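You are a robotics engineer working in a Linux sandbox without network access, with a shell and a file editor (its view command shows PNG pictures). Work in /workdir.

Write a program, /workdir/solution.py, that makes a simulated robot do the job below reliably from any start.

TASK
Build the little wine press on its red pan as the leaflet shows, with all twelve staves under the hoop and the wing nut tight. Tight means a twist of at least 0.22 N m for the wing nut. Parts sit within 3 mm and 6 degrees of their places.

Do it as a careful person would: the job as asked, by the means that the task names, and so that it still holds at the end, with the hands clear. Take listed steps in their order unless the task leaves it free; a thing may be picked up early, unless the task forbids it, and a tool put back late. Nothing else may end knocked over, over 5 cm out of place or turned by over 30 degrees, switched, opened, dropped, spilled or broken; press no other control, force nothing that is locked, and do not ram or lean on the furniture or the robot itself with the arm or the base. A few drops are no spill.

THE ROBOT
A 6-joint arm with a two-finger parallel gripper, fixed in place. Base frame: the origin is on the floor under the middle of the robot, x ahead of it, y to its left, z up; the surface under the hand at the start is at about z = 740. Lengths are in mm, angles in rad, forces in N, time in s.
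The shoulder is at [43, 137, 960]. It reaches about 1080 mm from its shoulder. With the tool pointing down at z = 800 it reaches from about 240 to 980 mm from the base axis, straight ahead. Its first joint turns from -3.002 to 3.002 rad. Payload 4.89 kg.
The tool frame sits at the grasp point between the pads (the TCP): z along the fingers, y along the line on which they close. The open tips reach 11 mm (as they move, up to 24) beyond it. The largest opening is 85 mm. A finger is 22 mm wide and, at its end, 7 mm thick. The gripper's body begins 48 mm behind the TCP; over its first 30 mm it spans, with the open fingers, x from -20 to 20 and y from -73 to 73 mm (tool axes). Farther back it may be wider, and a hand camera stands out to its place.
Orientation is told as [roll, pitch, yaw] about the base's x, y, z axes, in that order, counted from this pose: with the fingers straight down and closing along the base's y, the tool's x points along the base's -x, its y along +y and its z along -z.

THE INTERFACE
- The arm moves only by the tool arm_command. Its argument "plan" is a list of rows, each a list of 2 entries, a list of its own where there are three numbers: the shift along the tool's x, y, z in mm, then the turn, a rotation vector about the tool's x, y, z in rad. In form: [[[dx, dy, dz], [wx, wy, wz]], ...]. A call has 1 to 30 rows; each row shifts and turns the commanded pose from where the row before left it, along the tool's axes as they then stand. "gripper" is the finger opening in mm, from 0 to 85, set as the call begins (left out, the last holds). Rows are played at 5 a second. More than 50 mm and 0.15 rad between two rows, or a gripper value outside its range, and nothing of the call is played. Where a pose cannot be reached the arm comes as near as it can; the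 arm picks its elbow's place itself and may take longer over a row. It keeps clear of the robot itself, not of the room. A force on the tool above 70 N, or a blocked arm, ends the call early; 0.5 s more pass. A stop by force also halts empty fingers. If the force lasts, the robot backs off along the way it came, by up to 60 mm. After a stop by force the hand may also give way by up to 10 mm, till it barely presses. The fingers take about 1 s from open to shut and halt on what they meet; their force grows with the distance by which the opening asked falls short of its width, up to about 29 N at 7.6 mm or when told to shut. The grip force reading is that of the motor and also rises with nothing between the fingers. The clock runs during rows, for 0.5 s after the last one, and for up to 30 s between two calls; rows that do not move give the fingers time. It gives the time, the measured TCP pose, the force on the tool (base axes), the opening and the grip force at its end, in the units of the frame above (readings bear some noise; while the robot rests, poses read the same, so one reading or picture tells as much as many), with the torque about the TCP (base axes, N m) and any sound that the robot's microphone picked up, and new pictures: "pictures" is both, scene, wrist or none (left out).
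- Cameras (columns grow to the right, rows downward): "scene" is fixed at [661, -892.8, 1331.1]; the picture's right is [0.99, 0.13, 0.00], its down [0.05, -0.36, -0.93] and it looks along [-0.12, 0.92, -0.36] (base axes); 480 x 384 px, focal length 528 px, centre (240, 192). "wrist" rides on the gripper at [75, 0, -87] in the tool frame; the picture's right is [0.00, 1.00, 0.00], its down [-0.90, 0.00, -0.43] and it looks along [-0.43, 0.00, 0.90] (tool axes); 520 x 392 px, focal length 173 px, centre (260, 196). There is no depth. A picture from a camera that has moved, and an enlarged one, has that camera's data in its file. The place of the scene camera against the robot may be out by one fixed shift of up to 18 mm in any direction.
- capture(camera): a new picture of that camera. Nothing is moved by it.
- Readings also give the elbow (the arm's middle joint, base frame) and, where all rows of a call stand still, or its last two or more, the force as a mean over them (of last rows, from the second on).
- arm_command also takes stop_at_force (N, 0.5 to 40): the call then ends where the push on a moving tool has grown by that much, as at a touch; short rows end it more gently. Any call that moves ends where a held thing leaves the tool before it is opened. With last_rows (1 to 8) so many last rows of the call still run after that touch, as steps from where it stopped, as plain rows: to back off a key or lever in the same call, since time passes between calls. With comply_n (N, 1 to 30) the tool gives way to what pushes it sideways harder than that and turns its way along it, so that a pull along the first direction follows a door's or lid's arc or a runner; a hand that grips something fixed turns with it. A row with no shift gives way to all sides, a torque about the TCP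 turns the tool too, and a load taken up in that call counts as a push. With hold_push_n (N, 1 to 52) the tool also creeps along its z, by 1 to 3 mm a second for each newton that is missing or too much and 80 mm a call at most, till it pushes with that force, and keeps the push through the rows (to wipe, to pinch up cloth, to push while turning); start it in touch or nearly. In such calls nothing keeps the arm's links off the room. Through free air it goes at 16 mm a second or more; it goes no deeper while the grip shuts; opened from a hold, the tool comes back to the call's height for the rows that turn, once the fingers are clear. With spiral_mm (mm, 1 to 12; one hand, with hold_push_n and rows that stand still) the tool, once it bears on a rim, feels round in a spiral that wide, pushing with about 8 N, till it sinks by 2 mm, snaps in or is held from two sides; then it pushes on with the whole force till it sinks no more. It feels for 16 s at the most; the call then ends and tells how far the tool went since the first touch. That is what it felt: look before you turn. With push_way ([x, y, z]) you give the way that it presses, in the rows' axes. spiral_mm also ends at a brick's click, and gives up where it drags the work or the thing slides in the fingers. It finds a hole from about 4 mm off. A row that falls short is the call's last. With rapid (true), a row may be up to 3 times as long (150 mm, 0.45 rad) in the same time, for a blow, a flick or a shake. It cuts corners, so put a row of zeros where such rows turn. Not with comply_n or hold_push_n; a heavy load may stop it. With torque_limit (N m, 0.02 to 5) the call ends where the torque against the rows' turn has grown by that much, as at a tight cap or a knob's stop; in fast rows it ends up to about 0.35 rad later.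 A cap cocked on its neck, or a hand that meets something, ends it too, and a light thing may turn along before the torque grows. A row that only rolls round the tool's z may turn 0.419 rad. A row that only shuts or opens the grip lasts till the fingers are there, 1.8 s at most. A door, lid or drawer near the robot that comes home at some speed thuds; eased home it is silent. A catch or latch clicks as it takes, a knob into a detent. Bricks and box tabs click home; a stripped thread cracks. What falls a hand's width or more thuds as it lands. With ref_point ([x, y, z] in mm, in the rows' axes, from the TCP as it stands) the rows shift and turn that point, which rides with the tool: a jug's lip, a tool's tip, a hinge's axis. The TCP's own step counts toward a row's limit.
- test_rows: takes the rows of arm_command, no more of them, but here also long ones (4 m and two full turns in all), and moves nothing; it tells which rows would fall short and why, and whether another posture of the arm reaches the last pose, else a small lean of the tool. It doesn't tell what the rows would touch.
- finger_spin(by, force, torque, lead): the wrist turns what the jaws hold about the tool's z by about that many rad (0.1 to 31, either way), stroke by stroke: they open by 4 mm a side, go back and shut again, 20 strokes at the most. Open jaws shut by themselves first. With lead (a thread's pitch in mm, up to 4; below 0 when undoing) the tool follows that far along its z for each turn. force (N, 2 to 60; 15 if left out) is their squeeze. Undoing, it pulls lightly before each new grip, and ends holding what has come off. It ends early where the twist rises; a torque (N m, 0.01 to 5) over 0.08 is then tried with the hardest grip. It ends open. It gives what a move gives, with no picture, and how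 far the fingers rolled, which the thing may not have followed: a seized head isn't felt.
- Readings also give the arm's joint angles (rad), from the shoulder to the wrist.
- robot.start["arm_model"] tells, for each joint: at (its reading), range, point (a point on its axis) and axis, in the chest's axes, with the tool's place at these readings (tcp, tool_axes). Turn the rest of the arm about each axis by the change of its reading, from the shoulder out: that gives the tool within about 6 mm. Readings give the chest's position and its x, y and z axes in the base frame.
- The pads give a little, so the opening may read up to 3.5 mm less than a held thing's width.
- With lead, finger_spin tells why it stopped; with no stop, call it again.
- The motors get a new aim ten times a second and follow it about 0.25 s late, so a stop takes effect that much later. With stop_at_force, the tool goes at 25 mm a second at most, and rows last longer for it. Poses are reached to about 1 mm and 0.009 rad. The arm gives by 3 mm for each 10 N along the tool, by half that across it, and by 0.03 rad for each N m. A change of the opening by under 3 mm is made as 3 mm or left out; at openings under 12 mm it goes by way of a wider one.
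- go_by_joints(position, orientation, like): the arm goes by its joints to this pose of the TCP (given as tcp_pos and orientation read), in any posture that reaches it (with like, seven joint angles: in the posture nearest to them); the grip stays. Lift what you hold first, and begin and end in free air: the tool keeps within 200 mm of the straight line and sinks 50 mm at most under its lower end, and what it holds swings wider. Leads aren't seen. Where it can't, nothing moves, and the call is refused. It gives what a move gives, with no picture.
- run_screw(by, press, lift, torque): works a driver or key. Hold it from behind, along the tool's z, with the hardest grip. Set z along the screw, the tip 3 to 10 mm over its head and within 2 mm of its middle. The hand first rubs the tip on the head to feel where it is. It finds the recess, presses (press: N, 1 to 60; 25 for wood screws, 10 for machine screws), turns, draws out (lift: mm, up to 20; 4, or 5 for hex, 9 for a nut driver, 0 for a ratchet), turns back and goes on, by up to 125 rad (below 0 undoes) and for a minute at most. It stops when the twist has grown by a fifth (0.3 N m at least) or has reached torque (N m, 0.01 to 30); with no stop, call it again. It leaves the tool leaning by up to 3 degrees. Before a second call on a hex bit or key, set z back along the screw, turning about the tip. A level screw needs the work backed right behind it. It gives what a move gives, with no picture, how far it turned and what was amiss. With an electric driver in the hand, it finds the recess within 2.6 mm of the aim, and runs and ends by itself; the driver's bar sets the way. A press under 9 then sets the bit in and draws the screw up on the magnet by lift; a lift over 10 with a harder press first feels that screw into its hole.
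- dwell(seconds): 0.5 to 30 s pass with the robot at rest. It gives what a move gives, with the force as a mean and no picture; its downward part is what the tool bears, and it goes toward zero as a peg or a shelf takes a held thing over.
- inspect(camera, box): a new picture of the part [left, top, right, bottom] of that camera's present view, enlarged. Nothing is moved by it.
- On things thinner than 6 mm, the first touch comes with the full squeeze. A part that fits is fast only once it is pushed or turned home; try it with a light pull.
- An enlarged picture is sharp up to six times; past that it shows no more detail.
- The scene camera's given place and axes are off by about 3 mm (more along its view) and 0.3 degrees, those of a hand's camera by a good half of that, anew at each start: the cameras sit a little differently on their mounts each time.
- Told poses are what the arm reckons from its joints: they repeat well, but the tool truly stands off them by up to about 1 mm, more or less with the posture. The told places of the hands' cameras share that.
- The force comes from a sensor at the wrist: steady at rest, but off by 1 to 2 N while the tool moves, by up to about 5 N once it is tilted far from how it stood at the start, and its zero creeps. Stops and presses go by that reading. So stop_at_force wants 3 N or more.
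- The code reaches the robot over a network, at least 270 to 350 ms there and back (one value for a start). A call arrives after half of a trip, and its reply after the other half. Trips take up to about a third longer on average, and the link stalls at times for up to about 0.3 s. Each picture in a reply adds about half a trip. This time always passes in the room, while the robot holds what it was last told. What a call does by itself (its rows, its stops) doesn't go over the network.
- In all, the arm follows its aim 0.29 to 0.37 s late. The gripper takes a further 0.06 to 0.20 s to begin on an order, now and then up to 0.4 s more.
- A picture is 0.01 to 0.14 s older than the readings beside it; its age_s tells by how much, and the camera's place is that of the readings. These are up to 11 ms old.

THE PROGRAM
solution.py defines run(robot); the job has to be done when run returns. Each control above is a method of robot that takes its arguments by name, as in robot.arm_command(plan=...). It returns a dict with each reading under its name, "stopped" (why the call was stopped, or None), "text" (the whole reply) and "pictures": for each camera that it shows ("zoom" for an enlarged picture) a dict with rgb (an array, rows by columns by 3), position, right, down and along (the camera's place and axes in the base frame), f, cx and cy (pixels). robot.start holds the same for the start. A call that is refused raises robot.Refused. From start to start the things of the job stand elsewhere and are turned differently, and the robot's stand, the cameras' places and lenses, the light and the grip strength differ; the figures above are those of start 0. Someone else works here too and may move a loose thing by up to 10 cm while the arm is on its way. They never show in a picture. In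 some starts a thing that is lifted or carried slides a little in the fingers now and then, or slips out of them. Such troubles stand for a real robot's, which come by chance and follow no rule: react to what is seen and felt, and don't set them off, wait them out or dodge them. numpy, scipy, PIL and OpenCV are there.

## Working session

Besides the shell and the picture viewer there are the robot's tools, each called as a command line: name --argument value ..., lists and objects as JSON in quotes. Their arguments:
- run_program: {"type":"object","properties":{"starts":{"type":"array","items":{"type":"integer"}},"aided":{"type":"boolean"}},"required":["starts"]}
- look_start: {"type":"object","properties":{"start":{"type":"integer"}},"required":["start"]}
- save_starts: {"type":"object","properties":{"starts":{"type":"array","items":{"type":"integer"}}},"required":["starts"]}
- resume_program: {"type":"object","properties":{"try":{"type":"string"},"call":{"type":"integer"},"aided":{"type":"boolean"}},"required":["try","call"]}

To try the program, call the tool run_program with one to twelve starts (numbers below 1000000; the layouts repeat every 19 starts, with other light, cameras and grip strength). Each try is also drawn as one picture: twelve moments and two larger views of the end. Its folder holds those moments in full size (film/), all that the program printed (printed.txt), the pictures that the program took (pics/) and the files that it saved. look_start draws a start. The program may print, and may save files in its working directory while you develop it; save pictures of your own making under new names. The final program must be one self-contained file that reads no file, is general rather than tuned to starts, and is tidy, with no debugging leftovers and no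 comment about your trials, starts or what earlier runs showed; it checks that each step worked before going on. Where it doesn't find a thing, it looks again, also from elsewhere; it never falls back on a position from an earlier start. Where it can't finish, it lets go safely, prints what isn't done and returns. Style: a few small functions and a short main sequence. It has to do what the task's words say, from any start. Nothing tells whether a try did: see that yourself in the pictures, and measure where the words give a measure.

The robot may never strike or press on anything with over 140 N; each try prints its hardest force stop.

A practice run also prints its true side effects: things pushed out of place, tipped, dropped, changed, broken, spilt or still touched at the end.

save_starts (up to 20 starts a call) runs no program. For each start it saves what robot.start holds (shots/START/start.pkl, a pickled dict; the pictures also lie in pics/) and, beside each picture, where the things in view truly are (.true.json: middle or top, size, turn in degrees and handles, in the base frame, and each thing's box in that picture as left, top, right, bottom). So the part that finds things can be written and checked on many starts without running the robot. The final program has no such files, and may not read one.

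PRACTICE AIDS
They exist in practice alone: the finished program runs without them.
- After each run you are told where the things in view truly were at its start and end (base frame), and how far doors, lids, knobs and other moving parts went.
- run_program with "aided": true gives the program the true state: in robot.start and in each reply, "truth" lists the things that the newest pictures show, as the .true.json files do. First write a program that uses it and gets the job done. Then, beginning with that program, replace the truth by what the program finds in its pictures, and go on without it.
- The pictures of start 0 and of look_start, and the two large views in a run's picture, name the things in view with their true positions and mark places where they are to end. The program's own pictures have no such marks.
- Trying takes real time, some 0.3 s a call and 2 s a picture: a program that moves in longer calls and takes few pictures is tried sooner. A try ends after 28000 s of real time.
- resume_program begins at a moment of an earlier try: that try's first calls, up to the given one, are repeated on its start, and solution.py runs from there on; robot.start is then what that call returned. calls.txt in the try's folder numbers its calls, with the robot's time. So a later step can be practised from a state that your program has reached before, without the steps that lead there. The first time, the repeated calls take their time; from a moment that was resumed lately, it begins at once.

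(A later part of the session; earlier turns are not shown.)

```bash
cd /workdir; cat src/g_bench.py src/h_plan.py
```

```text
# ---------------------------------------------------------------- what stands on the table

class Thing:
    """A part, where it is, and the share of its edges that were seen there.

    `cramped` tells that the fingers lacked room round it; `failed` are poses of the tool that did not get hold of it.
    """

    def __init__(self, kind, T, share=1.0):
        self.kind, self.T, self.share, self.cramped, self.failed = kind, T, share, False, []

    @property
    def middle(self):
        return apply(self.T, self.kind.shape.middle)

    @property
    def points(self):
        return apply(self.T, self.kind.shape.points)


class Bench:
    """The pan, the boards and sockets that the parts come on, the loose parts, and those that are in place.

    `mirages` are places where a part seemed to be, but a closer look showed none.
    """

    def __init__(self, pan):
        self.pan, self.table, self.wood = pan, pan[2, 3], None
        self.boards, self.sockets, self.loose, self.built, self.mirages = [], [], [], [], []

    def bodies(self, *without):
        """Shape and pose of everything that stands on the table or its boards."""
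        things = [(thing.kind.shape, thing.T) for thing in self.loose + self.built if thing not in without]
        return things + [(PAN_BODY, self.pan)] + [(SOCKET, T) for T in self.sockets]

    def on_pan(self, point):
        return norm((point - self.pan[:3, 3])[:2]) < 100

    def move_pan(self, pan):
        for thing in self.built:
            thing.T = pan @ inv(self.pan) @ thing.T
        self.pan = pan

    def leeway(self, thing):
        """How far a part may be from where it is thought to be: a stave in its socket has little play."""
        return RACKED if any(norm(T[:3, 3] - thing.middle) < 6 for T in self.sockets) else SETTLED

    def lying_flat(self, thing):
        """The poses near to that of the part in which it would lie flat on the table or a board."""
        for rest in thing.kind.rests:
            up = max((thing.T[:3, :3] @ (rest @ twin)[2, :3] for twin in thing.kind.twins), key=lambda way: way[2])
            T = pose(thing.middle, turn_onto(up, UP)) @ pose(-thing.middle) @ thing.T
            for ground in (self.table, self.table + BOARD_THICKNESS):
                rise = ground - apply(T, thing.kind.shape.points)[:, 2].min()
                if up[2] > 0.8 and abs(rise) < 5:
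                    yield moved(T, rise * UP)

    def locate(self, thing, views, reach):
        """The part's pose by these pictures, and the share of it that the last one shows.

        On even ground it is taken to lie flat unless they clearly tell otherwise. It never reaches into the ground.
        """
        shape, blockers = thing.kind.shape, self.bodies(thing)
        spread = np.minimum(self.leeway(thing), SETTLED if len(views) > 1 else ONE_VIEW)
        level = [fit(shape, T, views, blockers, np.minimum(spread, ON_GROUND), reach, 40) for T in self.lying_flat(thing)]
        free = [fit(shape, T, views, blockers, spread, reach, 60) for T, _ in [(thing.T, 0), *level]]
        favour = 0.18 if np.ptp(Relief(self, thing).heights(thing.points, 2)) < 1 else 0.04
        T = max(free + [(T, share + favour) for T, share in level], key=lambda item: item[1])[0]
        depths = self.table + np.array([0, BOARD_THICKNESS]) - apply(T, shape.points)[:, 2].min()
        return moved(T, max(0, depths[int(depths[1] < 4)]) * UP), fit(shape, T, views[-1:], blockers, NEARLY, 2)[1]

    def is_plausible(self, thing, views, without=None):
        """Whether the part has its colour there, and takes up no room that another thing has."""
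        shape = thing.kind.shape
        core = apply(thing.T, shape.points - 2 * unit(shape.first + shape.second))
        for other, T in self.bodies(without):
            apart = norm(thing.middle - apply(T, other.middle))
            if other is shape and apart < 15 or apart < 200 and other.holds(apply(inv(T), core)).mean() > 0.22:
                return False
        return thing.kind.tint(*(colour_of(shape, thing.T, views, self.bodies(without)) + 1) / self.wood)

    def merit(self, thing):
        """How much a sighting counts: less far from the boards, and less where one proved false before."""
        aside = min(norm(np.maximum(np.abs(apply(inv(T), thing.middle)) - BOARD.high, 0)[:2]) for T in self.boards)
        return thing.share - min(0.2, aside / 1000) - 0.15 * sum(norm(thing.middle - point) < 20 for point in self.mirages)

    def search(self, edges, kind, rests, count, without=None, grounds=(0, BOARD_THICKNESS)):
        """The likeliest places of a part in the pictures, `count` for each way that it may lie."""
        relief, found = Relief(self, without), []

        def is_possible(thing):
            stands = relief.room(thing.points, 3) < 8 and thing.points[:, 2].min() > self.table - 8
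            return stands and self.is_plausible(thing, edges.views, without)

        for rest in rests:
            peaks = edges.search(kind.shape, kind.lying(self.table + np.array(grounds), rest), 12 * count)
            for thing in itertools.islice(filter(is_possible, (Thing(kind, T) for _, T in peaks)), count):
                found.append(Thing(kind, *fit(kind.shape, thing.T, edges.views, self.bodies(without), SETTLED, 9)))
        return list(filter(is_possible, found))

    def find_boards(self, views):
        """Notes the board with the staves' sockets, and the other one."""
        edges = EdgeMap(views, self.pan[:2, 3] - 650, self.pan[:2, 3] + 650, 4)
        peaks = edges.search(BOARD, [flat(0, 0, self.table, yaw) for yaw in np.arange(0, np.pi, 0.03)], 12)
        fits = [(score, *fit(BOARD, T, views, (), LEVEL, 8)) for score, T in peaks]
        boards = [T for _, T, _ in sorted(fits, key=lambda item: -item[0] - item[2]) if norm((T - self.pan)[:2, 3]) > 180]
        racks = [fit(RACK, T, views, (), LEVEL, 8) for T in both(boards, spins(2)) + self.boards[:1]]
        rack = max(racks, key=lambda item: item[1])[0]
        self.boards = [rack] + [T for T in boards if norm(T[:3, 3] - rack[:3, 3]) > 260][:1]
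        self.sockets = [rack @ pose((x, y, 52.5)) for x, y in RACK_PLACES]
        note("boards", [T[:2, 3].round().tolist() for T in self.boards], np.sort([r[1] for r in racks])[-3:].round(2))  #D

    def find_kind(self, edges, kind, count):
        """Notes the likeliest sightings of this many parts of a kind. Where one is poor, it searches more widely."""
        known = self.loose
        for rests, effort in ((kind.rests if kind is NUT else kind.rests[:1], 3 + 3 * count), (kind.rests, 40)):
            self.loose = list(known)
            found = sorted(self.search(edges, kind, rests, effort), key=self.merit, reverse=True)
            self.loose += itertools.islice((thing for thing in found if self.is_plausible(thing, edges.views)), count)
            note(kind.name, [round(float(self.merit(t)), 2) for t in found if t in self.loose or self.is_plausible(t, edges.views)][:count + 1])  #D
            if sum(self.merit(thing) > 0.58 for thing in self.loose[len(known):]) == count:
                return

    def find_parts(self, views):
        """Notes all the parts that are not yet built in."""
        racked = [Thing(STAVE, T) for T in self.sockets]
        self.loose = [thing for thing in self.loose if self.on_pan(thing.middle)] + racked
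        shares = [fit(STAVE.shape, thing.T, views, self.bodies(thing), RACKED, 3)[1] for thing in racked]
        note("racked", np.round(np.sort(shares), 2).tolist())  #D
        for thing, share in zip(racked, shares):
            if share < 0.38:
                self.loose.remove(thing)
        edges = EdgeMap(views, self.pan[:2, 3] - 650, self.pan[:2, 3] + 650, 2)
        for kind, count in KIT.items():
            count -= sum(thing.kind is kind for thing in self.loose + self.built)
            if count > 0:
                self.find_kind(edges, kind, count)


class Relief:
    """How high things stand over the table, in cells of 1 mm, as they are and grown sideways by some margins."""

    def __init__(self, bench, *without):
        self.low, self.maps = bench.pan[:2, 3] - 800, {0: np.full((1600, 1600), bench.table, np.float32)}
        bodies = bench.bodies(*without) + [(BOARD, T) for T in bench.boards]
        solids = [(apply(T, np.vstack([s.low, s.high])), s, T) for shape, T in bodies for s in shape.solids]
        for corners, solid, T in sorted(solids, key=lambda item: item[0][:, 2].max()):
            outlines = [cv2.convexHull(self.cells(corners))]
            if solid.bore > 20:
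                outlines.append(self.cells(apply(T, at_height(circle(solid.bore), 0))))
            cv2.fillPoly(self.maps[0], outlines, float(corners[:, 2].max()))

    def cells(self, points):
        return np.int32(np.clip(np.round(points[:, :2] - self.low), 0, 1599))

    def heights(self, points, margin):
        if margin not in self.maps:
            self.maps[margin] = cv2.dilate(self.maps[0], np.ones((2 * margin + 1,) * 2, np.uint8))
        x, y = self.cells(points).T
        return self.maps[margin][y, x]

    def room(self, points, margin):
        """How far the points could sink before one comes within the margin of something."""
        return np.min(points[:, 2] - self.heights(points, margin))

    def free_spots(self):
        """Two places on the boards, far apart, that are well clear of everything and rather near to the pan."""
        free = np.abs(self.maps[0] - self.maps[0].min() - BOARD_THICKNESS) < 1
        rows, columns = np.indices(free.shape)
        score = np.minimum(cv2.distanceTransform(np.uint8(free), cv2.DIST_L2, 5), 85) - 0.02 * np.hypot(rows - 800, columns - 800)
        for _ in range(2):
            cell = np.unravel_index(np.argmax(score), score.shape)
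            score[np.hypot(rows - cell[0], columns - cell[1]) < 300] = -np.inf
            yield np.r_[self.low + cell[::-1], self.maps[0][cell]]


# ---------------------------------------------------------------- choosing grips

SLACK = 5.0
BALL = 70 * unit(np.array([p for p in itertools.product((-2, -1, 0, 1, 2), repeat=3) if p[2] <= 0 and 2 in np.abs(p)], float))


@functools.lru_cache(None)
def hand_points(*gaps):
    """Points over the hand's surface at these openings; all but the fingertips keep some room round them."""
    points = []
    for gap in gaps:
        for x0, x1, y0, y1, z0, z1 in hand_boxes(gap):
            room, step = (0, 4) if z1 > fingertip(gap) - 10 else (3, 9)
            axes = [np.linspace(a - room, b + room, int((b - a) / step) + 2) for a, b in ((x0, x1), (y0, y1), (z0, z1))]
            grid = np.stack(np.meshgrid(*axes), -1).reshape(-1, 3)
            points.append(grid[np.any((grid == grid.min(0)) | (grid == grid.max(0)), 1)])
    return np.vstack(points)


def link_points(reach, T):
    return (reach.links(T)[:, None] + BALL).reshape(-1, 3)


def way_in(T):
    """The direction nearest to straight down in which open jaws can go over a part."""
    return unit(T[2, 1] * T[:3, 1] - UP)


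def pose_cost(reach, relief, T, gaps, bound):
    """How awkward and how cramped a pose of the hand is; infinite where it cannot be taken."""
    cost = 0.5 * angle(T[:3, 2], -UP)
    if cost > min(bound, 0.62) or not (reach.allows(T) and reach.allows(moved(T, 45 * UP))):
        return np.inf
    cost += 0.02 * reach.roll(T) ** 2 + max(0.0, -T[:2, 2] @ unit((T[:3, 3] - reach.shoulder)[:2]) - 0.4)
    points = apply(T, hand_points(*gaps))
    if cost > bound or relief.room(points, 1) < 0.7 or relief.room(link_points(reach, T), 12) < 10:
        return np.inf
    if relief.room(points - 25 * way_in(T), 1) < 0.7:
        return np.inf
    return cost + sum(price for margin, price in ((3, 0.5), (6, 0.2), (12, 0.05)) if relief.room(points, margin) < 0.7)


class Plan:
    """A grip with the tool's pose on the part, the part's pose as the grip sees it, and the same where it goes."""

    def __init__(self, cost, grip, start, goal, final):
        self.cost, self.grip, self.start, self.goal, self.final = cost, grip, start, goal, final
        self.tool = start @ grip.tool


def likeness(A, B):
    """How alike two poses of the tool are as grips, from 0 to 1."""
    return np.exp(-norm((A - B)[:3, 3]) / 30 - 2 * norm(np.cross(A[:3, 1], B[:3, 1])) - 2 * angle(A[:3, 2], B[:3, 2]))


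def choose(reach, relief, thing, goals, final=True):
    """The best plan for bringing a part to one of the goals, or None."""
    def cheapest(poses, grip, gaps, bound):
        best = (np.inf, None)
        for T in poses:
            tool = T @ grip.tool
            cost = pose_cost(reach, relief, tool, gaps, min(bound, best[0])) + sum(likeness(tool, other) for other in thing.failed)
            best = min(best, (cost, T), key=lambda item: item[0])
        return best

    best, starts, ends = None, both([thing.T], thing.kind.twins), both(goals, thing.kind.twins)
    for grip in thing.kind.grips:
        bound = (best.cost if best else 9.0) - grip.cost
        first, start = cheapest(starts, grip, (grip.width, min(OPEN, grip.width + 2 * SLACK)), bound)
        second, goal = cheapest(ends if first < bound else [], grip, (grip.width, grip.width + SLACK), bound - first)
        if first + second < bound:
            best = Plan(grip.cost + first + second, grip, start, goal, final)
    return best
```

```bash
cd /workdir; cat src/i_work.py
```

```text
# ---------------------------------------------------------------- handling parts

def say(arm, *items):  #D
    note("%4.0f" % arm.reply["time"], *(np.round(i, 2).tolist() if isinstance(i, (float, np.ndarray, np.floating)) else i for i in items))  #D
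def offset(A, B):  #D
    return np.r_[(inv(A) @ B)[:3, 3], np.degrees(turn_of(inv(A) @ B))].round(1).tolist()  #D
SLID = (0.3, 0.3, 3, 0.005, 0.005, 0.005)
SWUNG = (3, 1.5, 4, 0.08, 0.12, 0.02)
SEATED = (2, 2, 0.7, 0.01, 0.01, 0.1)
THREADED = (0.5, 0.5, 2, 0.005, 0.005, 0.3)
TILTS = [pose(turn=turn) for turn in ((0.3, 0, 0), (-0.3, 0, 0), (0, 0.3, 0), (0, -0.3, 0), (0.7, 0, 0))]
NUT_START, NUT_SEAT, PITCH, TWIST = 120.5, 110.0, 1.9, 0.42


class Worker:
    """Finds, takes and sets down parts."""

    def __init__(self, arm, bench):
        self.arm, self.bench = arm, bench
        self.surveys, self.stale = [], True
        self.load = self.held = self.width = None

    def travel(self, goal, **options):
        """Goes up, over everything on the way, and down to the goal."""
        arm, relief = self.arm, Relief(self.bench, self.load)
        body = hand_points(round(arm.gap), round(options.get("gripper", arm.gap)))
        if self.load:
            body = np.vstack([body, apply(self.held, self.load.kind.shape.points)])
        path = [arm.aim] + arm.reach.between(arm.aim, goal)
        needs = []
        for T in path:
            points = np.vstack([apply(T, body), link_points(arm.reach, T)])
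            needs.append(T[2, 3] - min(0, relief.room(points, 25) - 20, points[:, 2].min() - self.bench.table - 65))
        needs = ndimage.maximum_filter1d(needs, 3)
        heights = np.minimum(np.maximum.accumulate(needs), np.maximum.accumulate(needs[::-1])[::-1])
        path = [arm.reach.tool_pose(np.r_[T[:2, 3], z], T[:3, 2], arm.reach.roll(T)) for T, z in zip(path, heights)]
        if not arm.follow(path + [goal], **options):
            raise Mishap(f"the arm did not get there ({arm.stopped})")

    def rise(self):
        arm = self.arm
        arm.line(arm.reach.tool_pose(np.r_[arm.aim[:2, 3], TABLE + HIGH], arm.aim[:3, 2], arm.reach.roll(arm.aim)), 40)

    def sweep(self):
        """Pictures of the table on both sides of the pan, each time from other places."""
        arm, pan, count, views = self.arm, self.bench.pan, len(self.surveys), []
        radius, azimuth = norm((pan[:3, 3] - arm.reach.shoulder)[:2]), azimuth_of(arm, pan)
        self.rise()
        for k in range(-4 - (count > 0), 5 + (count > 0)):
            outward = (60, 220)[(k + count) % 2] - 50 * (count // 2 % 3)
            arm.follow(arm.reach.between(arm.aim, around(arm, radius + outward, azimuth + 0.2 * k)))
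            views.append(arm.look(window=AHEAD))
        return views

    def take_stock(self):
        """Looks the table over and notes what is on it."""
        bench, views = self.bench, self.sweep()
        share = share_of(PAN, bench.pan, views, [(thing.kind.shape, thing.T) for thing in bench.built])
        say(self.arm, "stock", share)  #D
        if share < 0.35:
            bench.move_pan(find_pan(self.arm))
        ring = apply(bench.pan, at_height(circle(135, 60), 0))
        bench.wood = np.median([c for v in views for c in v.colours(v.project(ring)[0][None])[0][v.shows(ring)]], 0)
        bench.find_boards(views)
        bench.find_parts(views)
        self.surveys.append(views)
        self.stale = False

    def look_at(self, middle, radius, side, roll=0.0):
        """A picture of what lies round a point, with the TCP set off from it by `side` (tool axes)."""
        arm = self.arm
        T = arm.reach.tool_pose(middle - side[2] * UP, -UP, roll)
        self.travel(arm.reach.tool_pose(middle + T[:3, :3] @ side, T[:3, 2], roll), gripper=OPEN)
        return arm.look(spread_round(middle, radius))

    def examine(self, thing, roll, views=()):
        """Looks at a part from aside and brings its pose up to date. Gives the picture, or None if it is not there."""
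        if angle(self.arm.reach.leaning(thing.middle + 60 * UP, -UP), -UP) > 0.6:
            return None
        view = self.look_at(thing.middle, thing.kind.shape.radius + 15, (-80, 40, -150), roll)
        T, share = self.bench.locate(thing, [*views, view], 6)
        say(self.arm, "seen", thing.kind.name, share, offset(thing.T, T))  #D
        if share < 0.6:
            return None
        thing.T = T
        return view

    def find_again(self, thing):
        """Looks for a part round where it last was, for choice where the table has changed. Gives a close picture."""
        bench, kind, last = self.bench, thing.kind, thing.middle
        middle = np.r_[last[:2], bench.table]
        views = [self.look_at(middle, 230, (x - 75, y, -330)) for x, y in ((110, -80), (110, 80), (0, 110), (0, -110))]
        edges = EdgeMap(views, middle[:2] - 220, middle[:2] + 220, 2)

        def novelty(guess):
            return bench.merit(guess) - 0.7 * (norm(guess.middle - last) > 25) * share_of(kind.shape, guess.T, self.surveys[0])

        for rests, grounds, count in ((kind.rests, (0, 10, 26), 4), (kind.rests + both(TILTS, kind.rests), (0, 10, 35, 50, 65, 85), 2)):
            found = [guess for guess in bench.search(edges, kind, rests, count, thing, grounds) if guess.share > 0.4]
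            found.sort(key=novelty, reverse=True)
            say(self.arm, "candidates", [(round(float(t.share), 2), round(float(novelty(t)), 2), t.middle.round().tolist()) for t in found[:3]])  #D
            for guess in found[:1] + [other for other in found if norm(other.middle - found[0].middle) > 8][:1]:
                thing.T = guess.T
                view = self.examine(thing, 0.0, views)
                if view:
                    return view
                bench.mirages.append(guess.middle)
        bench.mirages.append(last)
        bench.loose.remove(thing)
        self.stale = True
        raise Mishap("it is not near where it was")

    def spare_places(self, thing, relief):
        """Lists of places where a part can be set aside: upright, or so that it can be stood up next, or anyhow."""
        bench, kind, spots = self.bench, thing.kind, list(Relief(self.bench).free_spots())
        places = [[moved(T, (x, y, 0)) for T in resting(kind.shape, rest, z, np.radians(range(0, 360, 30)))]
                  for rest in kind.rests for x, y, z in spots]
        upright, lying = places[:len(spots)], places[len(spots):]
        if kind is STAVE:
            upright.insert(0, [T for T in bench.sockets if all(norm(T[:3, 3] - other.middle) > 20 for other in bench.loose)])
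        yield from upright
        for group in lying:
            if choose(self.arm.reach, relief, thing, group):
                yield [T for T in group if any(choose(self.arm.reach, relief, Thing(kind, T), goals) for goals in upright)]
        yield from lying

    def plan_for(self, thing, goals, without=()):
        """A plan that brings the part to one of the goals if it stands upright, or else to a spare place."""
        reach, relief = self.arm.reach, Relief(self.bench, thing, *without)
        upright = max(T[2, 2] for T in both([thing.T], thing.kind.twins)) > 0.8
        spares = (choose(reach, relief, thing, places, final=False) for places in self.spare_places(thing, relief))
        return upright and choose(reach, relief, thing, goals) or next(filter(None, spares), None)

    def approach(self, thing, plan, views):
        """Brings the open fingers over the part and looks at it once more. False if it lies otherwise than planned."""
        arm, thing.T = self.arm, plan.start
        say(arm, "plan", plan.final, plan.cost, "width", plan.grip.width, "tilts", [round(np.degrees(angle(T[:3, 2], -UP))) for T in (plan.tool, plan.goal @ plan.grip.tool)])  #D
        self.travel(moved(plan.tool, -45 * way_in(plan.tool)), gripper=min(OPEN, plan.grip.width + 2 * SLACK))
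        views.append(arm.look(thing.points))
        T, share = self.bench.locate(thing, views, 3)
        say(arm, "last", share, offset(plan.start, T))  #D
        if share < 0.55:
            raise Mishap("it is no longer there")
        thing.T = T
        return angle(T[2, :3], plan.start[2, :3]) < 0.05 and norm((T - plan.start)[:3, 3]) < 3

    def pick(self, thing, goals):
        """Takes the part. Gives the plan for it."""
        plan = self.plan_for(thing, goals)
        views = [self.examine(thing, self.arm.reach.roll(plan.tool) if plan else 0.0) or self.find_again(thing)]
        for last in (False, False, True):
            plan = self.plan_for(thing, goals)
            thing.cramped = not plan
            if not plan:
                raise Mishap("the fingers find no room round it")
            try:
                if self.approach(thing, plan, views) or last:
                    self.grasp(thing, plan.grip)
                    return plan
            except Mishap:
                thing.failed.append(plan.tool)
                raise

    def grasp(self, thing, grip):
        arm, tool = self.arm, thing.T @ grip.tool
        arm.line(moved(tool, -30 * way_in(tool)))
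        arm.line(tool, 8, stop_at_force=8)
        if norm((arm.at - tool)[:3, 3]) > 3:
            say(arm, "touched", offset(tool, arm.at))  #D
            raise Mishap("the fingers met something")
        arm.jaws(0)
        self.load, self.width = thing, grip.width
        self.held = pose((inv(arm.at) @ tool)[:3, 3] * [1, 0, 1]) @ inv(grip.tool)
        say(arm, "grip", arm.gap, offset(tool, arm.at))  #D
        if not (self.holds() and arm.line(moved(tool, 25 * UP), 10, stop_at_force=14)):
            self.let_go()
            raise Mishap("it does not come away in the fingers")

    def holds(self):
        return self.load is not None and -6 < self.arm.gap - self.width < 2.5

    def line_up(self, goal):
        """The tool's pose that brings the held part to the goal, by what one picture shows of both."""
        arm, bench, shape = self.arm, self.bench, self.load.kind.shape
        guide, T = min([(PAN, bench.pan)] + [(SOCKET, T) for T in bench.sockets], key=lambda g: norm((g[1] - goal)[:2, 3]))
        guided = guide is PAN and bench.on_pan(goal[:3, 3]) or norm((T - goal)[:3, 3]) < 1
        view = arm.look(np.vstack([apply(arm.at @ self.held, shape.points), *[apply(T, guide.points)] * int(guided)]))
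        frame = arm.at.copy()
        frame[:3, 0], frame[:3, 2] = np.cross(frame[:3, 1], way_in(frame)), way_in(frame)
        slid = fit(shape, arm.at @ self.held, [view], bench.bodies(self.load), SLID, 5, 60, frame)
        swung = fit(shape, slid[0], [view], bench.bodies(self.load), SWUNG, 12, 60, frame)
        part, share = swung if swung[1] > slid[1] + 0.15 else slid
        say(arm, "held", slid[1], swung[1], "gap", arm.gap, offset(np.eye(4), inv(arm.at) @ part @ inv(self.held)))  #D
        if share < 0.4 or not self.holds():
            raise Mishap("it does not sit in the fingers as it should")
        self.held = inv(arm.at) @ part
        if guided:
            seen, share = fit(guide, T, [view], [(t.kind.shape, t.T) for t in bench.built] + [(shape, part)], NEARLY, 3)
            say(arm, "guide", share, offset(T, seen))  #D
            if share < 0.45:
                self.stale = True
                raise Mishap("its place has moved")
            goal = seen @ inv(T) @ goal
        return goal @ inv(self.held)

    def lower(self, goal):
        """Lowers the held part till it bears at the goal; where it lands on a rim, it feels its way in."""
        arm, bench = self.arm, self.bench
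        lowest = apply(goal, self.load.kind.shape.points)[:, 2].min()
        height = bench.table + (SPINDLE_TOP + 8 if bench.on_pan(goal[:3, 3]) else 45) - lowest
        for _ in range(3):
            self.travel(moved(goal @ inv(self.held), height * UP))
            tool = self.line_up(goal)
            arm.line(moved(tool, height * UP))
            arm.line(moved(tool, -5 * UP), 5, stop_at_force=6)
            say(arm, "down", (arm.at - tool)[:3, 3], arm.reply["ft_force"], bool(arm.stopped))  #D
            for feel in ({}, {"spiral_mm": 3}):
                if (arm.at - tool)[2, 3] > 5:
                    arm.send([arm.aim] * 12, hold_push_n=8, push_way=(-arm.aim[2, :3]).tolist(), **feel)
                    arm.aim = arm.at
                    say(arm, "spiral" if feel else "push", (arm.at - tool)[:3, 3], arm.reply["ft_force"], str(arm.stopped)[:50])  #D
            if (arm.at - tool)[2, 3] < 5:
                return
        raise Mishap("it does not go into its place")

    def let_go(self):
        arm = self.arm
        self.load.T, self.load = arm.at @ self.held, None
        arm.jaws(max(arm.gap, self.width) + SLACK + 1.5)
        arm.line(moved(arm.aim, -45 * way_in(arm.aim)), 10)

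    def free_hand(self):
        """Sets down on a free spot, as it hangs, what the hand still holds after a mishap."""
        arm = self.arm
        if self.load:
            arm.send([arm.aim] * 3)
            if arm.gap > 4:
                points = apply(arm.at @ self.held, self.load.kind.shape.points)
                spot = next(Relief(self.bench, self.load).free_spots())
                tool = moved(arm.at, spot - [*points[:, :2].mean(0), points[:, 2].min()])
                self.travel(arm.reach.tool_pose(tool[:3, 3] + 40 * UP, tool[:3, 2], arm.reach.roll(arm.at)))
                arm.line(moved(arm.aim, -60 * UP), 5, stop_at_force=6)
            self.let_go()

    def is_placed(self, thing, goal):
        """Whether a picture shows the part at the goal."""
        shape, view = thing.kind.shape, self.arm.look(thing.points)
        thing.T, share = fit(shape, moved(goal, (*(thing.T - goal)[:2, 3], 0)), [view], self.bench.bodies(thing), SEATED, 3)
        miss = inv(goal) @ thing.T
        say(self.arm, "lies", share, offset(goal, thing.T))  #D
        turned = norm(turn_of(miss)) > 0.08 and thing.kind in (MOON, BLOCK, STAVE)
        return share > 0.55 and norm(miss[:3, 3]) < 2.3 and not turned

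    def next_part(self, kind):
        """The loose part of this kind that is nearest to the pan, if any has room round it."""
        found = [thing for thing in self.bench.loose if thing.kind is kind]
        if not found:
            self.stale = True
            raise Mishap("none was found")
        return min(found, key=lambda thing: (thing.cramped, norm(thing.middle - self.bench.pan[:3, 3])))

    def bring(self, thing, goals):
        """Takes the part to one of the goals, or first to a spare place. True once it is at a goal."""
        plan = self.pick(thing, goals)
        self.lower(plan.goal)
        self.let_go()
        return plan.final and self.is_placed(thing, plan.goal)

    def make_room(self, thing, goals):
        """Sets aside a neighbour that keeps the fingers from the part."""
        others = sorted(self.bench.loose, key=lambda other: norm(other.middle - thing.middle))
        for count in range(1, 5):
            if self.plan_for(thing, goals, others[:count]):
                return count > 1 and self.bring(others[count - 1], [])

    def install(self, kind, places):
        """Brings a part of this kind to one of these places on the pan."""
        bench, thing, mishaps = self.bench, None, 0
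        for _ in range(16):
            try:
                self.free_hand()
                if self.stale:
                    self.take_stock()
                thing = thing if thing in bench.loose and not thing.cramped else self.next_part(kind)
                if thing.cramped:
                    self.make_room(thing, both([bench.pan], places))
                if self.bring(thing, both([bench.pan], places)):
                    bench.loose.remove(thing)
                    return bench.built.append(thing)
            except Mishap as mishap:
                print(f"{kind.name}: {mishap}; trying again")
                say(self.arm, "MISHAP", str(mishap))  #D
                dump_state(self)  #D
                mishaps += 1
                self.stale |= mishaps % 4 == 0
        raise Stuck(f"the {kind.name} could not be put in its place")

    def turn_nut(self, nut):
        """Takes the wing nut by its hub, turns it on by up to half a turn and lets go. Gives the twist that it took."""
        arm, roll = self.arm, self.arm.reach.roll
        tool = min(both(both([nut.T], NUT.twins), [HUB_GRIP.tool]), key=lambda T: abs(roll(T) + 1.2))
        if not arm.follow(arm.reach.between(arm.aim, tool), gripper=68.0):
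            raise Stuck("the fingers met something beside the wing nut")
        zero = arm.reply["moment"][2]
        arm.jaws(0)
        start, turns = arm.aim, np.linspace(0, min(np.pi, 2.2 - roll(tool)), 30)[1:]
        bears = not arm.follow([start @ flat(0, 0, PITCH * turn / (2 * np.pi), turn) for turn in turns], torque_limit=0.25)
        say(arm, "turn", roll(tool), roll(arm.at), arm.reply["moment"][2] - zero, arm.reply["ft_force"], arm.gap, bears)  #D
        for _ in range(24 * bears):
            if arm.reply["moment"][2] - zero < TWIST and roll(arm.aim) < 2.85:
                arm.send([arm.aim @ flat(0, 0, 0, 0.05)] * 3)
                say(arm, "more", roll(arm.at), arm.reply["moment"][2] - zero, arm.gap)  #D
        twist, nut.T = arm.reply["moment"][2] - zero, nut.T @ flat(0, 0, 0, roll(tool) - roll(arm.at))
        arm.jaws(68)
        return twist

    def tighten(self):
        """Screws the wing nut down till it is tight on the washer."""
        arm, bench, nut = self.arm, self.bench, self.bench.built[-1]
        self.travel(arm.reach.tool_pose(nut.middle + 60 * UP, -UP, arm.reach.roll(arm.aim)), gripper=68.0)
        for _ in range(24):
            twist = self.turn_nut(nut)
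            guess = flat(*bench.pan[:2, 3], nut.T[2, 3] - PITCH / 2, yaw_of(nut.T))
            view = arm.look(nut.points)
            fits = [fit(NUT.shape, guess @ flat(0, 0, 0, lag), [view], bench.bodies(nut), THREADED, 5, 40) for lag in (0, 0.3, 0.6)]
            nut.T, share = max(fits, key=lambda item: item[1])
            say(arm, "nut", share, offset(bench.pan, nut.T), offset(guess, nut.T)[-1])  #D
            nut.T = flat(*nut.T[:3, 3], yaw_of(nut.T))
            if twist >= TWIST:
                if nut.T[2, 3] - bench.table > NUT_SEAT + 3.5:
                    raise Stuck("the wing nut binds before it is down")
                return print(f"The wing nut is tight, at {twist:.2f} N m.")
        raise Stuck("the wing nut does not become tight")


# ---------------------------------------------------------------- the job

STEPS = ([(MOON, [flat(0, 0, FLOOR, yaw)]) for yaw in (0, np.pi)]
         + [(BLOCK, [flat(x, 0, FLOOR + 36.8)]) for x in (-27.2, 27.2)]
         + [(PLATE, [flat(0, 0, FLOOR + 45.8)])]
         + [(STAVE, [turn @ flat(POCKET_RADIUS, 0, FLOOR + 42.5)]) for turn in spins(12)]
         + [(HOOP, [flat(0, 0, 106)]), (WASHER, [flat(0, 0, 106)]), (NUT, both([flat(0, 0, NUT_START)], spins(12)[:6]))])


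def run(robot):
    arm, worker = Arm(robot), None
    to_do = [kind.name for kind, _ in STEPS] + ["tightening the wing nut"]
    try:
        worker = Worker(arm, Bench(find_pan(arm)))
        for kind, places in STEPS:
            save_state(worker)  #D
            worker.install(kind, places)
            to_do.pop(0)
        worker.tighten()
    except (Stuck, Mishap) as trouble:
        print(f"Stopped: {trouble}. Not done: {', '.join(to_do)}.")
    finally:
        for step in (worker.free_hand, worker.rise) if worker else ():
            with contextlib.suppress(Mishap):
                step()
```

```bash
cd /workdir; cat dev/lib.py dev/x_state.py dev/x_drop.py dev/build.sh dev/t_cloud.py dev/sheet.py; ls runs | tail -40; nproc; df -h . | tail -1
```

```text
import sys,glob,pickle,json,time;sys.path.insert(0,'/workdir/dev')
import viz;from mont import mont
for _f in sorted(glob.glob('/workdir/src/*.py')): exec(compile(open(_f).read(),_f,'exec'))
note=print
def overlay(shape,T,v,bl=(),im=None,col=(0,255,0)):
    if im is None: im=cv2.resize(np.uint8(np.clip(v.image[...,::-1]*1.2,0,255)),None,fx=2,fy=2,interpolation=cv2.INTER_CUBIC)
    sh=visible_edges(shape,T,v,bl)
    for p in v.project(apply(T,shape.seen_from(apply(inv(T),v.camera[:3,3]),sh)[0]))[0]: cv2.circle(im,tuple(np.int32((p*2+0.5)*8)),10,col,-1,cv2.LINE_AA,3)
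    return im
def truth(s):
    return json.load(open(f'/workdir/shots/{s%19}/pics/000_scene.true.json'))['things']
def true_pan(s):
    t=truth(s)[0];y=np.radians(t['yaw']);return flat(t['centre'][0]-15*np.sin(y),t['centre'][1]+15*np.cos(y),740,y)
class FakeRobot:
    def __init__(s,n): s.start=pickle.load(open(f'/workdir/shots/{n}/start.pkl','rb'))
_CAM=None
def pic_view(f,mount=np.eye(4),gap=85):
    "view from a saved picture; the hand's pose comes from the start picture's camera seat"
    import os
    p=viz.load(f); v=View(p,np.eye(4))
    R=np.array([[0,1,0],[-0.9032,0,-0.4292],[-0.4292,0,0.9032]]).T
    C=np.eye(4);C[:3,:3]=Rotation.from_matrix(R).as_matrix();C[:3,3]=(75,0,-86.2)
    return View(p,mount,(hand_shape(gap),v.told@inv(C)))
def survey_data(d):
    "pan, views of a survey run"
    import os
    fs=sorted(glob.glob(d+'/pics/*zoom.png'))
    pan,mount=pickle.load(open(d+'/pan.pkl','rb'))
    cal=[pic_view(f) for f in fs[-18:-12]]
    pan,sh=fit(PAN,pan,cal,spread=UPRIGHT+SEAT,reach=8,trials=60); mount=inv(cal[0].told)@cal[0].camera
    vs=[pic_view(f,mount) for f in fs[-12:]]; wide=vs.pop(6)
    return pan,vs,wide
def ortho(vs,low,high,z=750,res=1.0):
    x,y=np.arange(low[0],high[0],res),np.arange(low[1],high[1],res)
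    P=np.dstack([*np.meshgrid(x,y),np.full((len(y),len(x)),z)]); out=np.zeros(P.shape,np.float32); best=np.full(P.shape[:2],1e9)
    for v in vs:
        px=v.project(P)[0]; d=norm(P[...,:2]-v.camera[:2,3]); ok=v.covers(px)&(v.colours(px,v.open)>.5)&(d<best)
        out[ok]=v.colours(px)[ok]; best[ok]=d[ok]
    return np.ascontiguousarray(np.uint8(np.clip(out[...,::-1],0,255)))
def pics_by_time(d):
    "robot time -> file, for the enlarged pictures of a run"
    ts=[float(l.split()[1]) for l in open(d+'/calls.txt') if 'inspect' in l]
    fs=sorted(glob.glob(d+'/pics/*zoom.png'),key=lambda f:int(f.split('/')[-1].split('_')[0]))
    return dict(zip(ts[len(ts)-len(fs):],fs)) if len(fs)<=len(ts) else None
def pic_at(d,t):
    m=pics_by_time(d); return m[min(m,key=lambda k:abs(k-t))]
def offline_bench(run,n):
    d=glob.glob('/workdir/runs/'+run+'*')[0]; st=pickle.load(open(f'{d}/state{n}.pkl','rb')); s=int(d.split('start')[-1].split('_')[0])
    K={k.name:k for k in (MOON,BLOCK,PLATE,STAVE,HOOP,WASHER,NUT)}
    bench=Bench(st[0]); bench.boards,bench.sockets,bench.wood=st[2],st[3],st[4]
    bench.loose,bench.built=([Thing(K[n],T) for n,T in l] for l in st[5:7])
    arm=Arm(FakeRobot(s%19)); arm.mount=st[1]
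    return arm,bench,Worker(arm,bench)
def run_views(run,ts,arm,gap=85):
    d=glob.glob('/workdir/runs/'+run+'*')[0]; return [pic_view(pic_at(d,t),arm.mount,gap) for t in ts]
def survey_views(run,arm,first=0,n=9):
    d=glob.glob('/workdir/runs/'+run+'*')[0]; m=pics_by_time(d); fs=[m[k] for k in sorted(m) if k>first]
    return [pic_view(f,arm.mount) for f in [f for f in fs if abs(viz.load(f)['f']-arm.f*520/300)<25][:n]]
def drop_cases(run):
    "for each drop of a run: (tag, arm, bench, worker, thing, wide views, first survey)"
    d=glob.glob('/workdir/runs/'+run+'*')[0]; L=open(d+'/log.txt').read().splitlines(); m=pics_by_time(d); ts=sorted(m)
    for i,l in enumerate(L):
        if 'dropped on purpose' in l or 'slipped' in l:
            t=int(l.split()[0]); c=next((x for x in L[i:i+5] if 'candidates' in x),None)
            if not c: continue
            tc=int(c.split()[0]); arm,b,w=offline_bench(run,10000+t); name=' '.join(L[i+1].split()[2:4]) if 'seen' in L[i+1] else ''
            kind=[k for k in KIT if name.startswith(k.name)][0]
            vs=[pic_view(m[x],arm.mount) for x in ts if t<x<=tc+1][1:]
            th=min((x for x in b.loose if x.kind is kind),key=lambda x:share_of(kind.shape,x.T,vs) if vs[0].covers(vs[0].project(x.middle)[0]) else 0.3+norm(x.middle-b.pan[:3,3])/1e4)
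            yield f'{run}_{t}',arm,b,w,th,vs
def view_middle(vs,z):
    P=[]
    for v in vs:
        r=v.camera[:3,:3]@np.r_[(np.array(v.image.shape[1::-1])/2-v.centre)/v.f,1]; P.append(v.camera[:3,3]+r*(z-v.camera[2,3])/r[2])
    return np.mean(P,0)

import pickle
KINDS = {k.name: k for k in (MOON, BLOCK, PLATE, STAVE, HOOP, WASHER, NUT)}
def save_state(w):
    arm, bench = w.arm, w.bench
    pickle.dump((bench.pan, arm.mount, bench.boards, bench.sockets, bench.wood, [(t.kind.name,t.T) for t in bench.loose], [(t.kind.name,t.T) for t in bench.built]), open('state%d.pkl'%len(bench.built),'wb'))
    say(arm, "== step", len(bench.built))
def load_state(robot, data):
    st = pickle.loads(data)
    robot.start["arm_model"] = st[7]; 
    if "wrist" not in robot.start.get("pictures", {}):
        robot.start["pictures"] = robot.capture(camera="wrist")["pictures"]
    for k, v in st[8].items(): robot.start.setdefault(k, v)
    arm = Arm(robot); arm.mount = st[1]
    bench = Bench(st[0]); bench.boards, bench.sockets, bench.wood = st[2], st[3], st[4]
    bench.loose, bench.built = ([Thing(KINDS[n], T) for n, T in l] for l in st[5:7])
    w = Worker(arm, bench); w.stale = False; w.surveys = [[]]
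    return arm, bench, w
def dump_state(w):
    arm, bench = w.arm, w.bench
    pickle.dump((bench.pan, arm.mount, bench.boards, bench.sockets, bench.wood, [(t.kind.name,t.T) for t in bench.loose], [(t.kind.name,t.T) for t in bench.built]), open('state%d.pkl'%(10000+round(arm.reply["time"])),'wb'))
import builtins
def print(*a, **k):
    if k or "trying again" not in str(a[0]): builtins.print(*a, **k)

# practice only: lets parts fall on the way, to exercise the recovery
_rng = np.random.default_rng()
_plain = Worker.travel
_dropped = set()
def _travel(self, goal, **options):
    n = len(self.bench.built)
    if not self.load or n in _dropped or n not in DROPS:
        return _plain(self, goal, **options)
    _dropped.add(n)
    arm, follow = self.arm, self.arm.follow
    def cut(poses, **o):
        arm.follow = follow
        k = int(_rng.uniform(0.05, 1.0) * len(poses))
        if k: follow(poses[:k])
        where = apply(arm.at @ self.held, self.load.kind.shape.middle)
        say(arm, "DROP", self.load.kind.name, k, len(poses), where, "in pan", apply(inv(self.bench.pan), where))
        follow(poses[k:k + 3], gripper=min(85.0, arm.gap + 8))
        arm.jaws(0)
        raise Mishap("dropped on purpose")
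    arm.follow = cut
    return _plain(self, goal, **options)
Worker.travel = _travel
_stock = Worker.take_stock
def _take_stock(self):
    global _rng
    _stock(self)
    if len(self.surveys) == 1: _rng = np.random.default_rng(int(abs(self.bench.pan[0, 3]) * 1000))
Worker.take_stock = _take_stock
DROPS = {0, 1, 2, 3, 4, 5, 9, 13, 16, 17, 18, 19}
#!/bin/sh
# usage: dev/build.sh [extra files]  -> solution.py
cd /workdir; cat src/*.py "$@" > solution.py; python3 -m py_compile solution.py && wc -l solution.py
exec(open('/workdir/dev/lib.py').read())
ims=[]
for run in sys.argv[2:]:
  for tag,arm,b,w,th,vs in drop_cases(run):
    kind=th.kind; mid=view_middle(vs,b.table); t0=time.time()
    known=[(s,T) for s,T in b.bodies(th) if s is not PAN_BODY]+[(PAN,b.pan)]+[(BOARD,T) for T in b.boards]
    c=EdgeCloud(vs,known,mid-(200,200,0),mid+(200,200,165)); t1=time.time(); turns=kind.tumbled()
    pk=c.search(kind.shape,turns,25); t2=time.time()
    f=[(*fit(kind.shape,T,vs,b.bodies(th),SETTLED,8),i,s) for i,(s,T) in enumerate(pk)]; f.sort(key=lambda x:-x[1])
    print(tag[4:],kind.name[:6],len(turns),'t',round(t1-t0),round(t2-t1),round(time.time()-t2),[(i,round(float(s),2),round(float(sh),2),apply(T,kind.shape.middle).round().astype(int).tolist(),round(np.degrees(angle(T[:3,2],UP)))) for T,sh,i,s in f[:2]],round(float(pk[0][0]),2),round(float(pk[-1][0]),2),flush=True)
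    v=vs[0]; im=overlay(kind.shape,f[0][0],v); x,y=v.project(apply(f[0][0],kind.shape.middle))[0]*2
    im=cv2.getRectSubPix(im,(300,300),(x,y)); cv2.putText(im,tag[9:],(3,14),0,.5,(0,0,255),1); ims.append(im)
pickle.dump(ims,open(f'tmp/ims{sys.argv[1]}.pkl','wb'))
import pickle,numpy as np,cv2,sys
ims=sum((pickle.load(open(f'/workdir/tmp/ims{k}.pkl','rb')) for k in '12'),[]); n=6
ims=[cv2.resize(i,(250,250),interpolation=cv2.INTER_AREA) for i in ims]; ims+=[ims[0]*0]*(-len(ims)%n)
cv2.imwrite('/workdir/tmp/a.png',np.vstack([np.hstack(ims[i:i+n]) for i in range(0,len(ims),n)]))
029_start95
029_start96
029_start97
029_start98
029_start99
030_start105
030_start106
030_start107
030_start108
030_start109
030_start110
030_start111
030_start112
030_start113
031_start115
031_start116
031_start117
031_start118
031_start119
031_start120
031_start121
031_start122
032_start115
032_start116
032_start118
032_start121
032_start122
032_start124
033_start114
033_start115
033_start119
033_start120
033_start123
033_start125
034_start114
034_start115
034_start119
034_start120
034_start123
034_start125
2
/dev/vda        252G  3.3G   78G   4% /
```

```bash
cd /workdir; for d in runs/033* runs/034* ; do echo $d; grep -A4 "DROP" $d/log.txt | grep -E "DROP|candid" | cut -c1-170; done; grep -c "slipped" runs/0{29,30,31}*/log.txt
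```

```text
runs/033_start114
runs/033_start115
runs/033_start119
runs/033_start120
runs/033_start123
runs/033_start125
runs/034_start114
 152 DROP half-moon board 16 28 [506.78, 319.17, 860.36] in pan [-100.96, 74.97, 121.18]
 179 candidates [(0.71, 0.6, [531.0, 297.0, 756.0])]
 253 DROP half-moon board 21 27 [551.11, 380.56, 920.69] in pan [-81.43, 1.82, 181.51]
 280 candidates []
 280 candidates [(0.64, 0.52, [558.0, 386.0, 788.0]), (0.63, 0.51, [557.0, 386.0, 805.0]), (0.63, 0.51, [557.0, 386.0, 806.0])]
runs/034_start115
 121 DROP half-moon board 3 20 [170.5, -669.46, 820.61] in pan [95.1, 218.8, 81.68]
 147 candidates [(0.69, 0.62, [172.0, -669.0, 764.0]), (0.58, 0.5, [174.0, -672.0, 750.0]), (0.43, 0.36, [167.0, -664.0, 770.0])]
 207 DROP half-moon board 13 16 [357.56, -561.13, 916.2] in pan [12.27, 19.14, 177.26]
 240 candidates [(0.4, 0.27, [284.0, -708.0, 755.0])]
runs/034_start119
 124 DROP half-moon board 7 11 [601.57, 312.3, 916.39] in pan [78.04, 17.4, 176.51]
 150 candidates []
 150 candidates [(0.65, 0.36, [583.0, 381.0, 795.0]), (0.65, 0.35, [583.0, 381.0, 795.0])]
 311 DROP pale block 3 13 [305.97, 499.69, 858.89] in pan [-208.54, -183.52, 118.98]
 340 candidates [(0.82, 0.71, [323.0, 495.0, 757.0])]
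 389 DROP pale block 1 18 [148.11, 583.82, 814.3] in pan [-346.86, -296.94, 74.38]
 416 candidates [(0.87, 0.82, [130.0, 613.0, 748.0])]
 508 DROP red plate 3 15 [857.1, 239.93, 814.8] in pan [243.04, 225.51, 74.92]
 533 candidates [(0.43, 0.39, [866.0, 234.0, 762.0])]
 587 DROP oak stave 9 17 [498.61, 412.27, 905.19] in pan [-53.82, -39.25, 165.3]
 611 candidates [(0.45, 0.11, [631.0, 457.0, 747.0])]
 797 DROP oak stave 16 25 [529.5, 487.48, 898.09] in pan [-111.38, 18.16, 158.2]
 822 candidates [(0.82, 0.68, [581.0, 502.0, 752.0]), (0.41, 0.24, [730.0, 332.0, 762.0]), (0.54, 0.14, [603.0, 613.0, 743.0])]
1135 DROP oak stave 1 13 [407.88, 698.82, 847.09] in pan [-353.22, -12.92, 107.19]
1162 candidates [(0.46, 0.35, [384.0, 726.0, 784.0]), (0.72, 0.2, [525.0, 790.0, 749.0]), (0.56, 0.18, [592.0, 621.0, 747.0])]
2630 DROP oak stave 21 24 [322.36, 616.66, 849.7] in pan [-310.23, -123.45, 109.8]
2661 candidates [(0.81, 0.73, [270.0, 791.0, 746.0])]
2756 DROP hoop 9 12 [595.55, 360.59, 909.47] in pan [31.14, 30.39, 169.58]
2781 candidates []
2781 candidates []
runs/034_start120
 121 DROP half-moon board 6 12 [593.08, -305.82, 859.88] in pan [126.69, -31.73, 120.9]
 146 candidates [(0.77, 0.67, [711.0, -344.0, 757.0])]
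runs/034_start123
 127 DROP half-moon board 18 24 [598.94, -68.04, 915.2] in pan [51.35, -24.09, 175.84]
 154 candidates []
 154 candidates [(0.61, 0.4, [602.0, -62.0, 789.0]), (0.61, 0.4, [602.0, -62.0, 789.0]), (0.58, 0.37, [602.0, -62.0, 807.0])]
runs/034_start125
 124 DROP half-moon board 1 19 [222.99, -631.57, 819.37] in pan [260.68, -131.42, 80.7]
 152 candidates [(0.63, 0.34, [223.0, -632.0, 764.0]), (0.44, 0.26, [234.0, -628.0, 757.0])]
 216 DROP half-moon board 20 32 [319.77, -550.34, 866.29] in pan [138.36, -99.75, 127.62]
 252 candidates []
 252 candidates [(0.64, 0.56, [355.0, -553.0, 755.0]), (0.64, 0.56, [355.0, -553.0, 755.0])]
runs/031_start115/log.txt:0
runs/031_start116/log.txt:0
runs/031_start117/log.txt:1
runs/031_start118/log.txt:2
runs/031_start119/log.txt:1
runs/031_start120/log.txt:2
runs/031_start121/log.txt:1
runs/031_start122/log.txt:0grep: runs/029*/log.txt: No such file or directory
grep: runs/030*/log.txt: No such file or directory
```

```bash
cd /workdir; for d in runs/0{29,30,31}*; do grep -B2 -A3 "slipped" $d/log.txt | grep -E "grip|slipped|candid|seen" | cut -c1-150 | sed "s|^|${d:5} |"; done | head -90
```

```text
031_start117  806 grip 29.6 [0.5, 0.1, -1.0, 0.1, -0.2, -0.1]
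031_start117  809 MISHAP the part slipped out of the fingers
031_start117  817 seen brass washer 0.43 [-0.4, -1.7, -0.2, 0.4, -0.1, 1.1]
031_start117  830 candidates [(0.75, 0.44, [801.0, 227.0, 752.0])]
031_start117  835 seen brass washer 0.88 [-0.1, -0.1, 0.3, 1.2, 0.2, -2.9]
031_start118  159 grip 72.0 [-0.3, 0.9, -0.5, -0.1, 0.0, -0.2]
031_start118  163 MISHAP the part slipped out of the fingers
031_start118  171 seen half-moon board 0.11 [-5.5, 0.4, -0.2, -0.1, -0.3, -1.6]
031_start118  185 candidates [(0.66, 0.49, [-108.0, -691.0, 762.0])]
031_start118  194 seen half-moon board 0.82 [-0.2, -0.1, 0.2, 0.2, -0.0, -0.0]
031_start118  204 grip 72.0 [0.4, 0.2, -0.1, -0.2, -0.2, 0.1]
031_start118  207 MISHAP the part slipped out of the fingers
031_start118  216 seen half-moon board 0.17 [-2.6, -4.4, -0.6, 0.2, -0.3, -1.6]
031_start118  230 candidates [(0.68, 0.55, [-106.0, -691.0, 762.0])]
031_start118  239 seen half-moon board 0.82 [-0.3, -0.1, 0.3, -0.1, 0.1, 0.0]
031_start119  702 grip 12.0 [0.2, 0.0, -0.5, -0.2, 0.1, -0.1]
031_start119  706 MISHAP the part slipped out of the fingers
031_start119  715 seen oak stave 0.13 [0.9, 1.0, 0.0, -1.0, 0.6, -7.3]
031_start119  729 candidates [(0.73, 0.6, [482.0, 716.0, 745.0]), (0.58, 0.14, [524.0, 793.0, 750.0]), (0.55, 0.12, [593.0, 622.0, 745.0])]
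031_start119  735 seen oak stave 0.74 [0.4, 0.2, -0.1, -0.3, 0.5, 0.6]
031_start120  190 grip 66.1 [0.6, -0.4, -0.1, 0.1, -0.1, 0.2]
031_start120  196 MISHAP the part slipped out of the fingers
031_start120  204 seen pale block 0.08 [1.4, -1.1, -0.1, 0.2, 0.0, 4.2]
031_start120  216 candidates [(0.87, 0.75, [474.0, -55.0, 747.0])]
031_start120  220 seen pale block 0.78 [-0.1, -0.0, 0.1, -0.1, 0.3, 0.0]
031_start120  500 grip 12.1 [-0.3, 0.5, -0.4, -0.1, -0.4, 0.0]
031_start120  505 MISHAP the part slipped out of the fingers
031_start120  512 seen oak stave 0.13 [-3.2, -3.8, 0.1, -0.7, -0.1, -5.5]
031_start120  525 candidates [(0.72, 0.54, [741.0, -88.0, 744.0]), (0.57, 0.29, [806.0, -31.0, 746.0]), (0.48, 0.23, [794.0, 116.0, 754.0])]
031_start120  530 seen oak stave 0.76 [-1.1, 1.0, 0.4, -0.1, -0.4, -16.0]
031_start121  830 grip 19.2 [-0.1, 0.5, -2.1, -0.4, -0.3, -0.1]
031_start121  831 MISHAP the part slipped out of the fingers
031_start121  840 seen hoop 0.23 [-4.6, 1.8, -1.1, -0.8, 2.7, -0.5]
031_start121  854 candidates [(0.89, 0.89, [744.0, 365.0, 758.0]), (0.4, 0.17, [744.0, 365.0, 747.0])]
031_start121  860 seen hoop 0.85 [-0.0, 0.0, -0.0, 0.0, 0.0, -0.1]grep: runs/029_start100/log.txt: No such file or directory
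grep: runs/029_start101/log.txt: No such file or directory
grep: runs/029_start102/log.txt: No such file or directory
grep: runs/029_start103/log.txt: No such file or directory
grep: runs/029_start104/log.txt: No such file or directory
grep: runs/029_start95/log.txt: No such file or directory
grep: runs/029_start96/log.txt: No such file or directory
grep: runs/029_start97/log.txt: No such file or directory
grep: runs/029_start98/log.txt: No such file or directory
grep: runs/029_start99/log.txt: No such file or directory
grep: runs/030_start105/log.txt: No such file or directory
grep: runs/030_start106/log.txt: No such file or directory
grep: runs/030_start107/log.txt: No such file or directory
grep: runs/030_start108/log.txt: No such file or directory
grep: runs/030_start109/log.txt: No such file or directory
grep: runs/030_start110/log.txt: No such file or directory
grep: runs/030_start111/log.txt: No such file or directory
grep: runs/030_start112/log.txt: No such file or directory
grep: runs/030_start113/log.txt: No such file or directory
```

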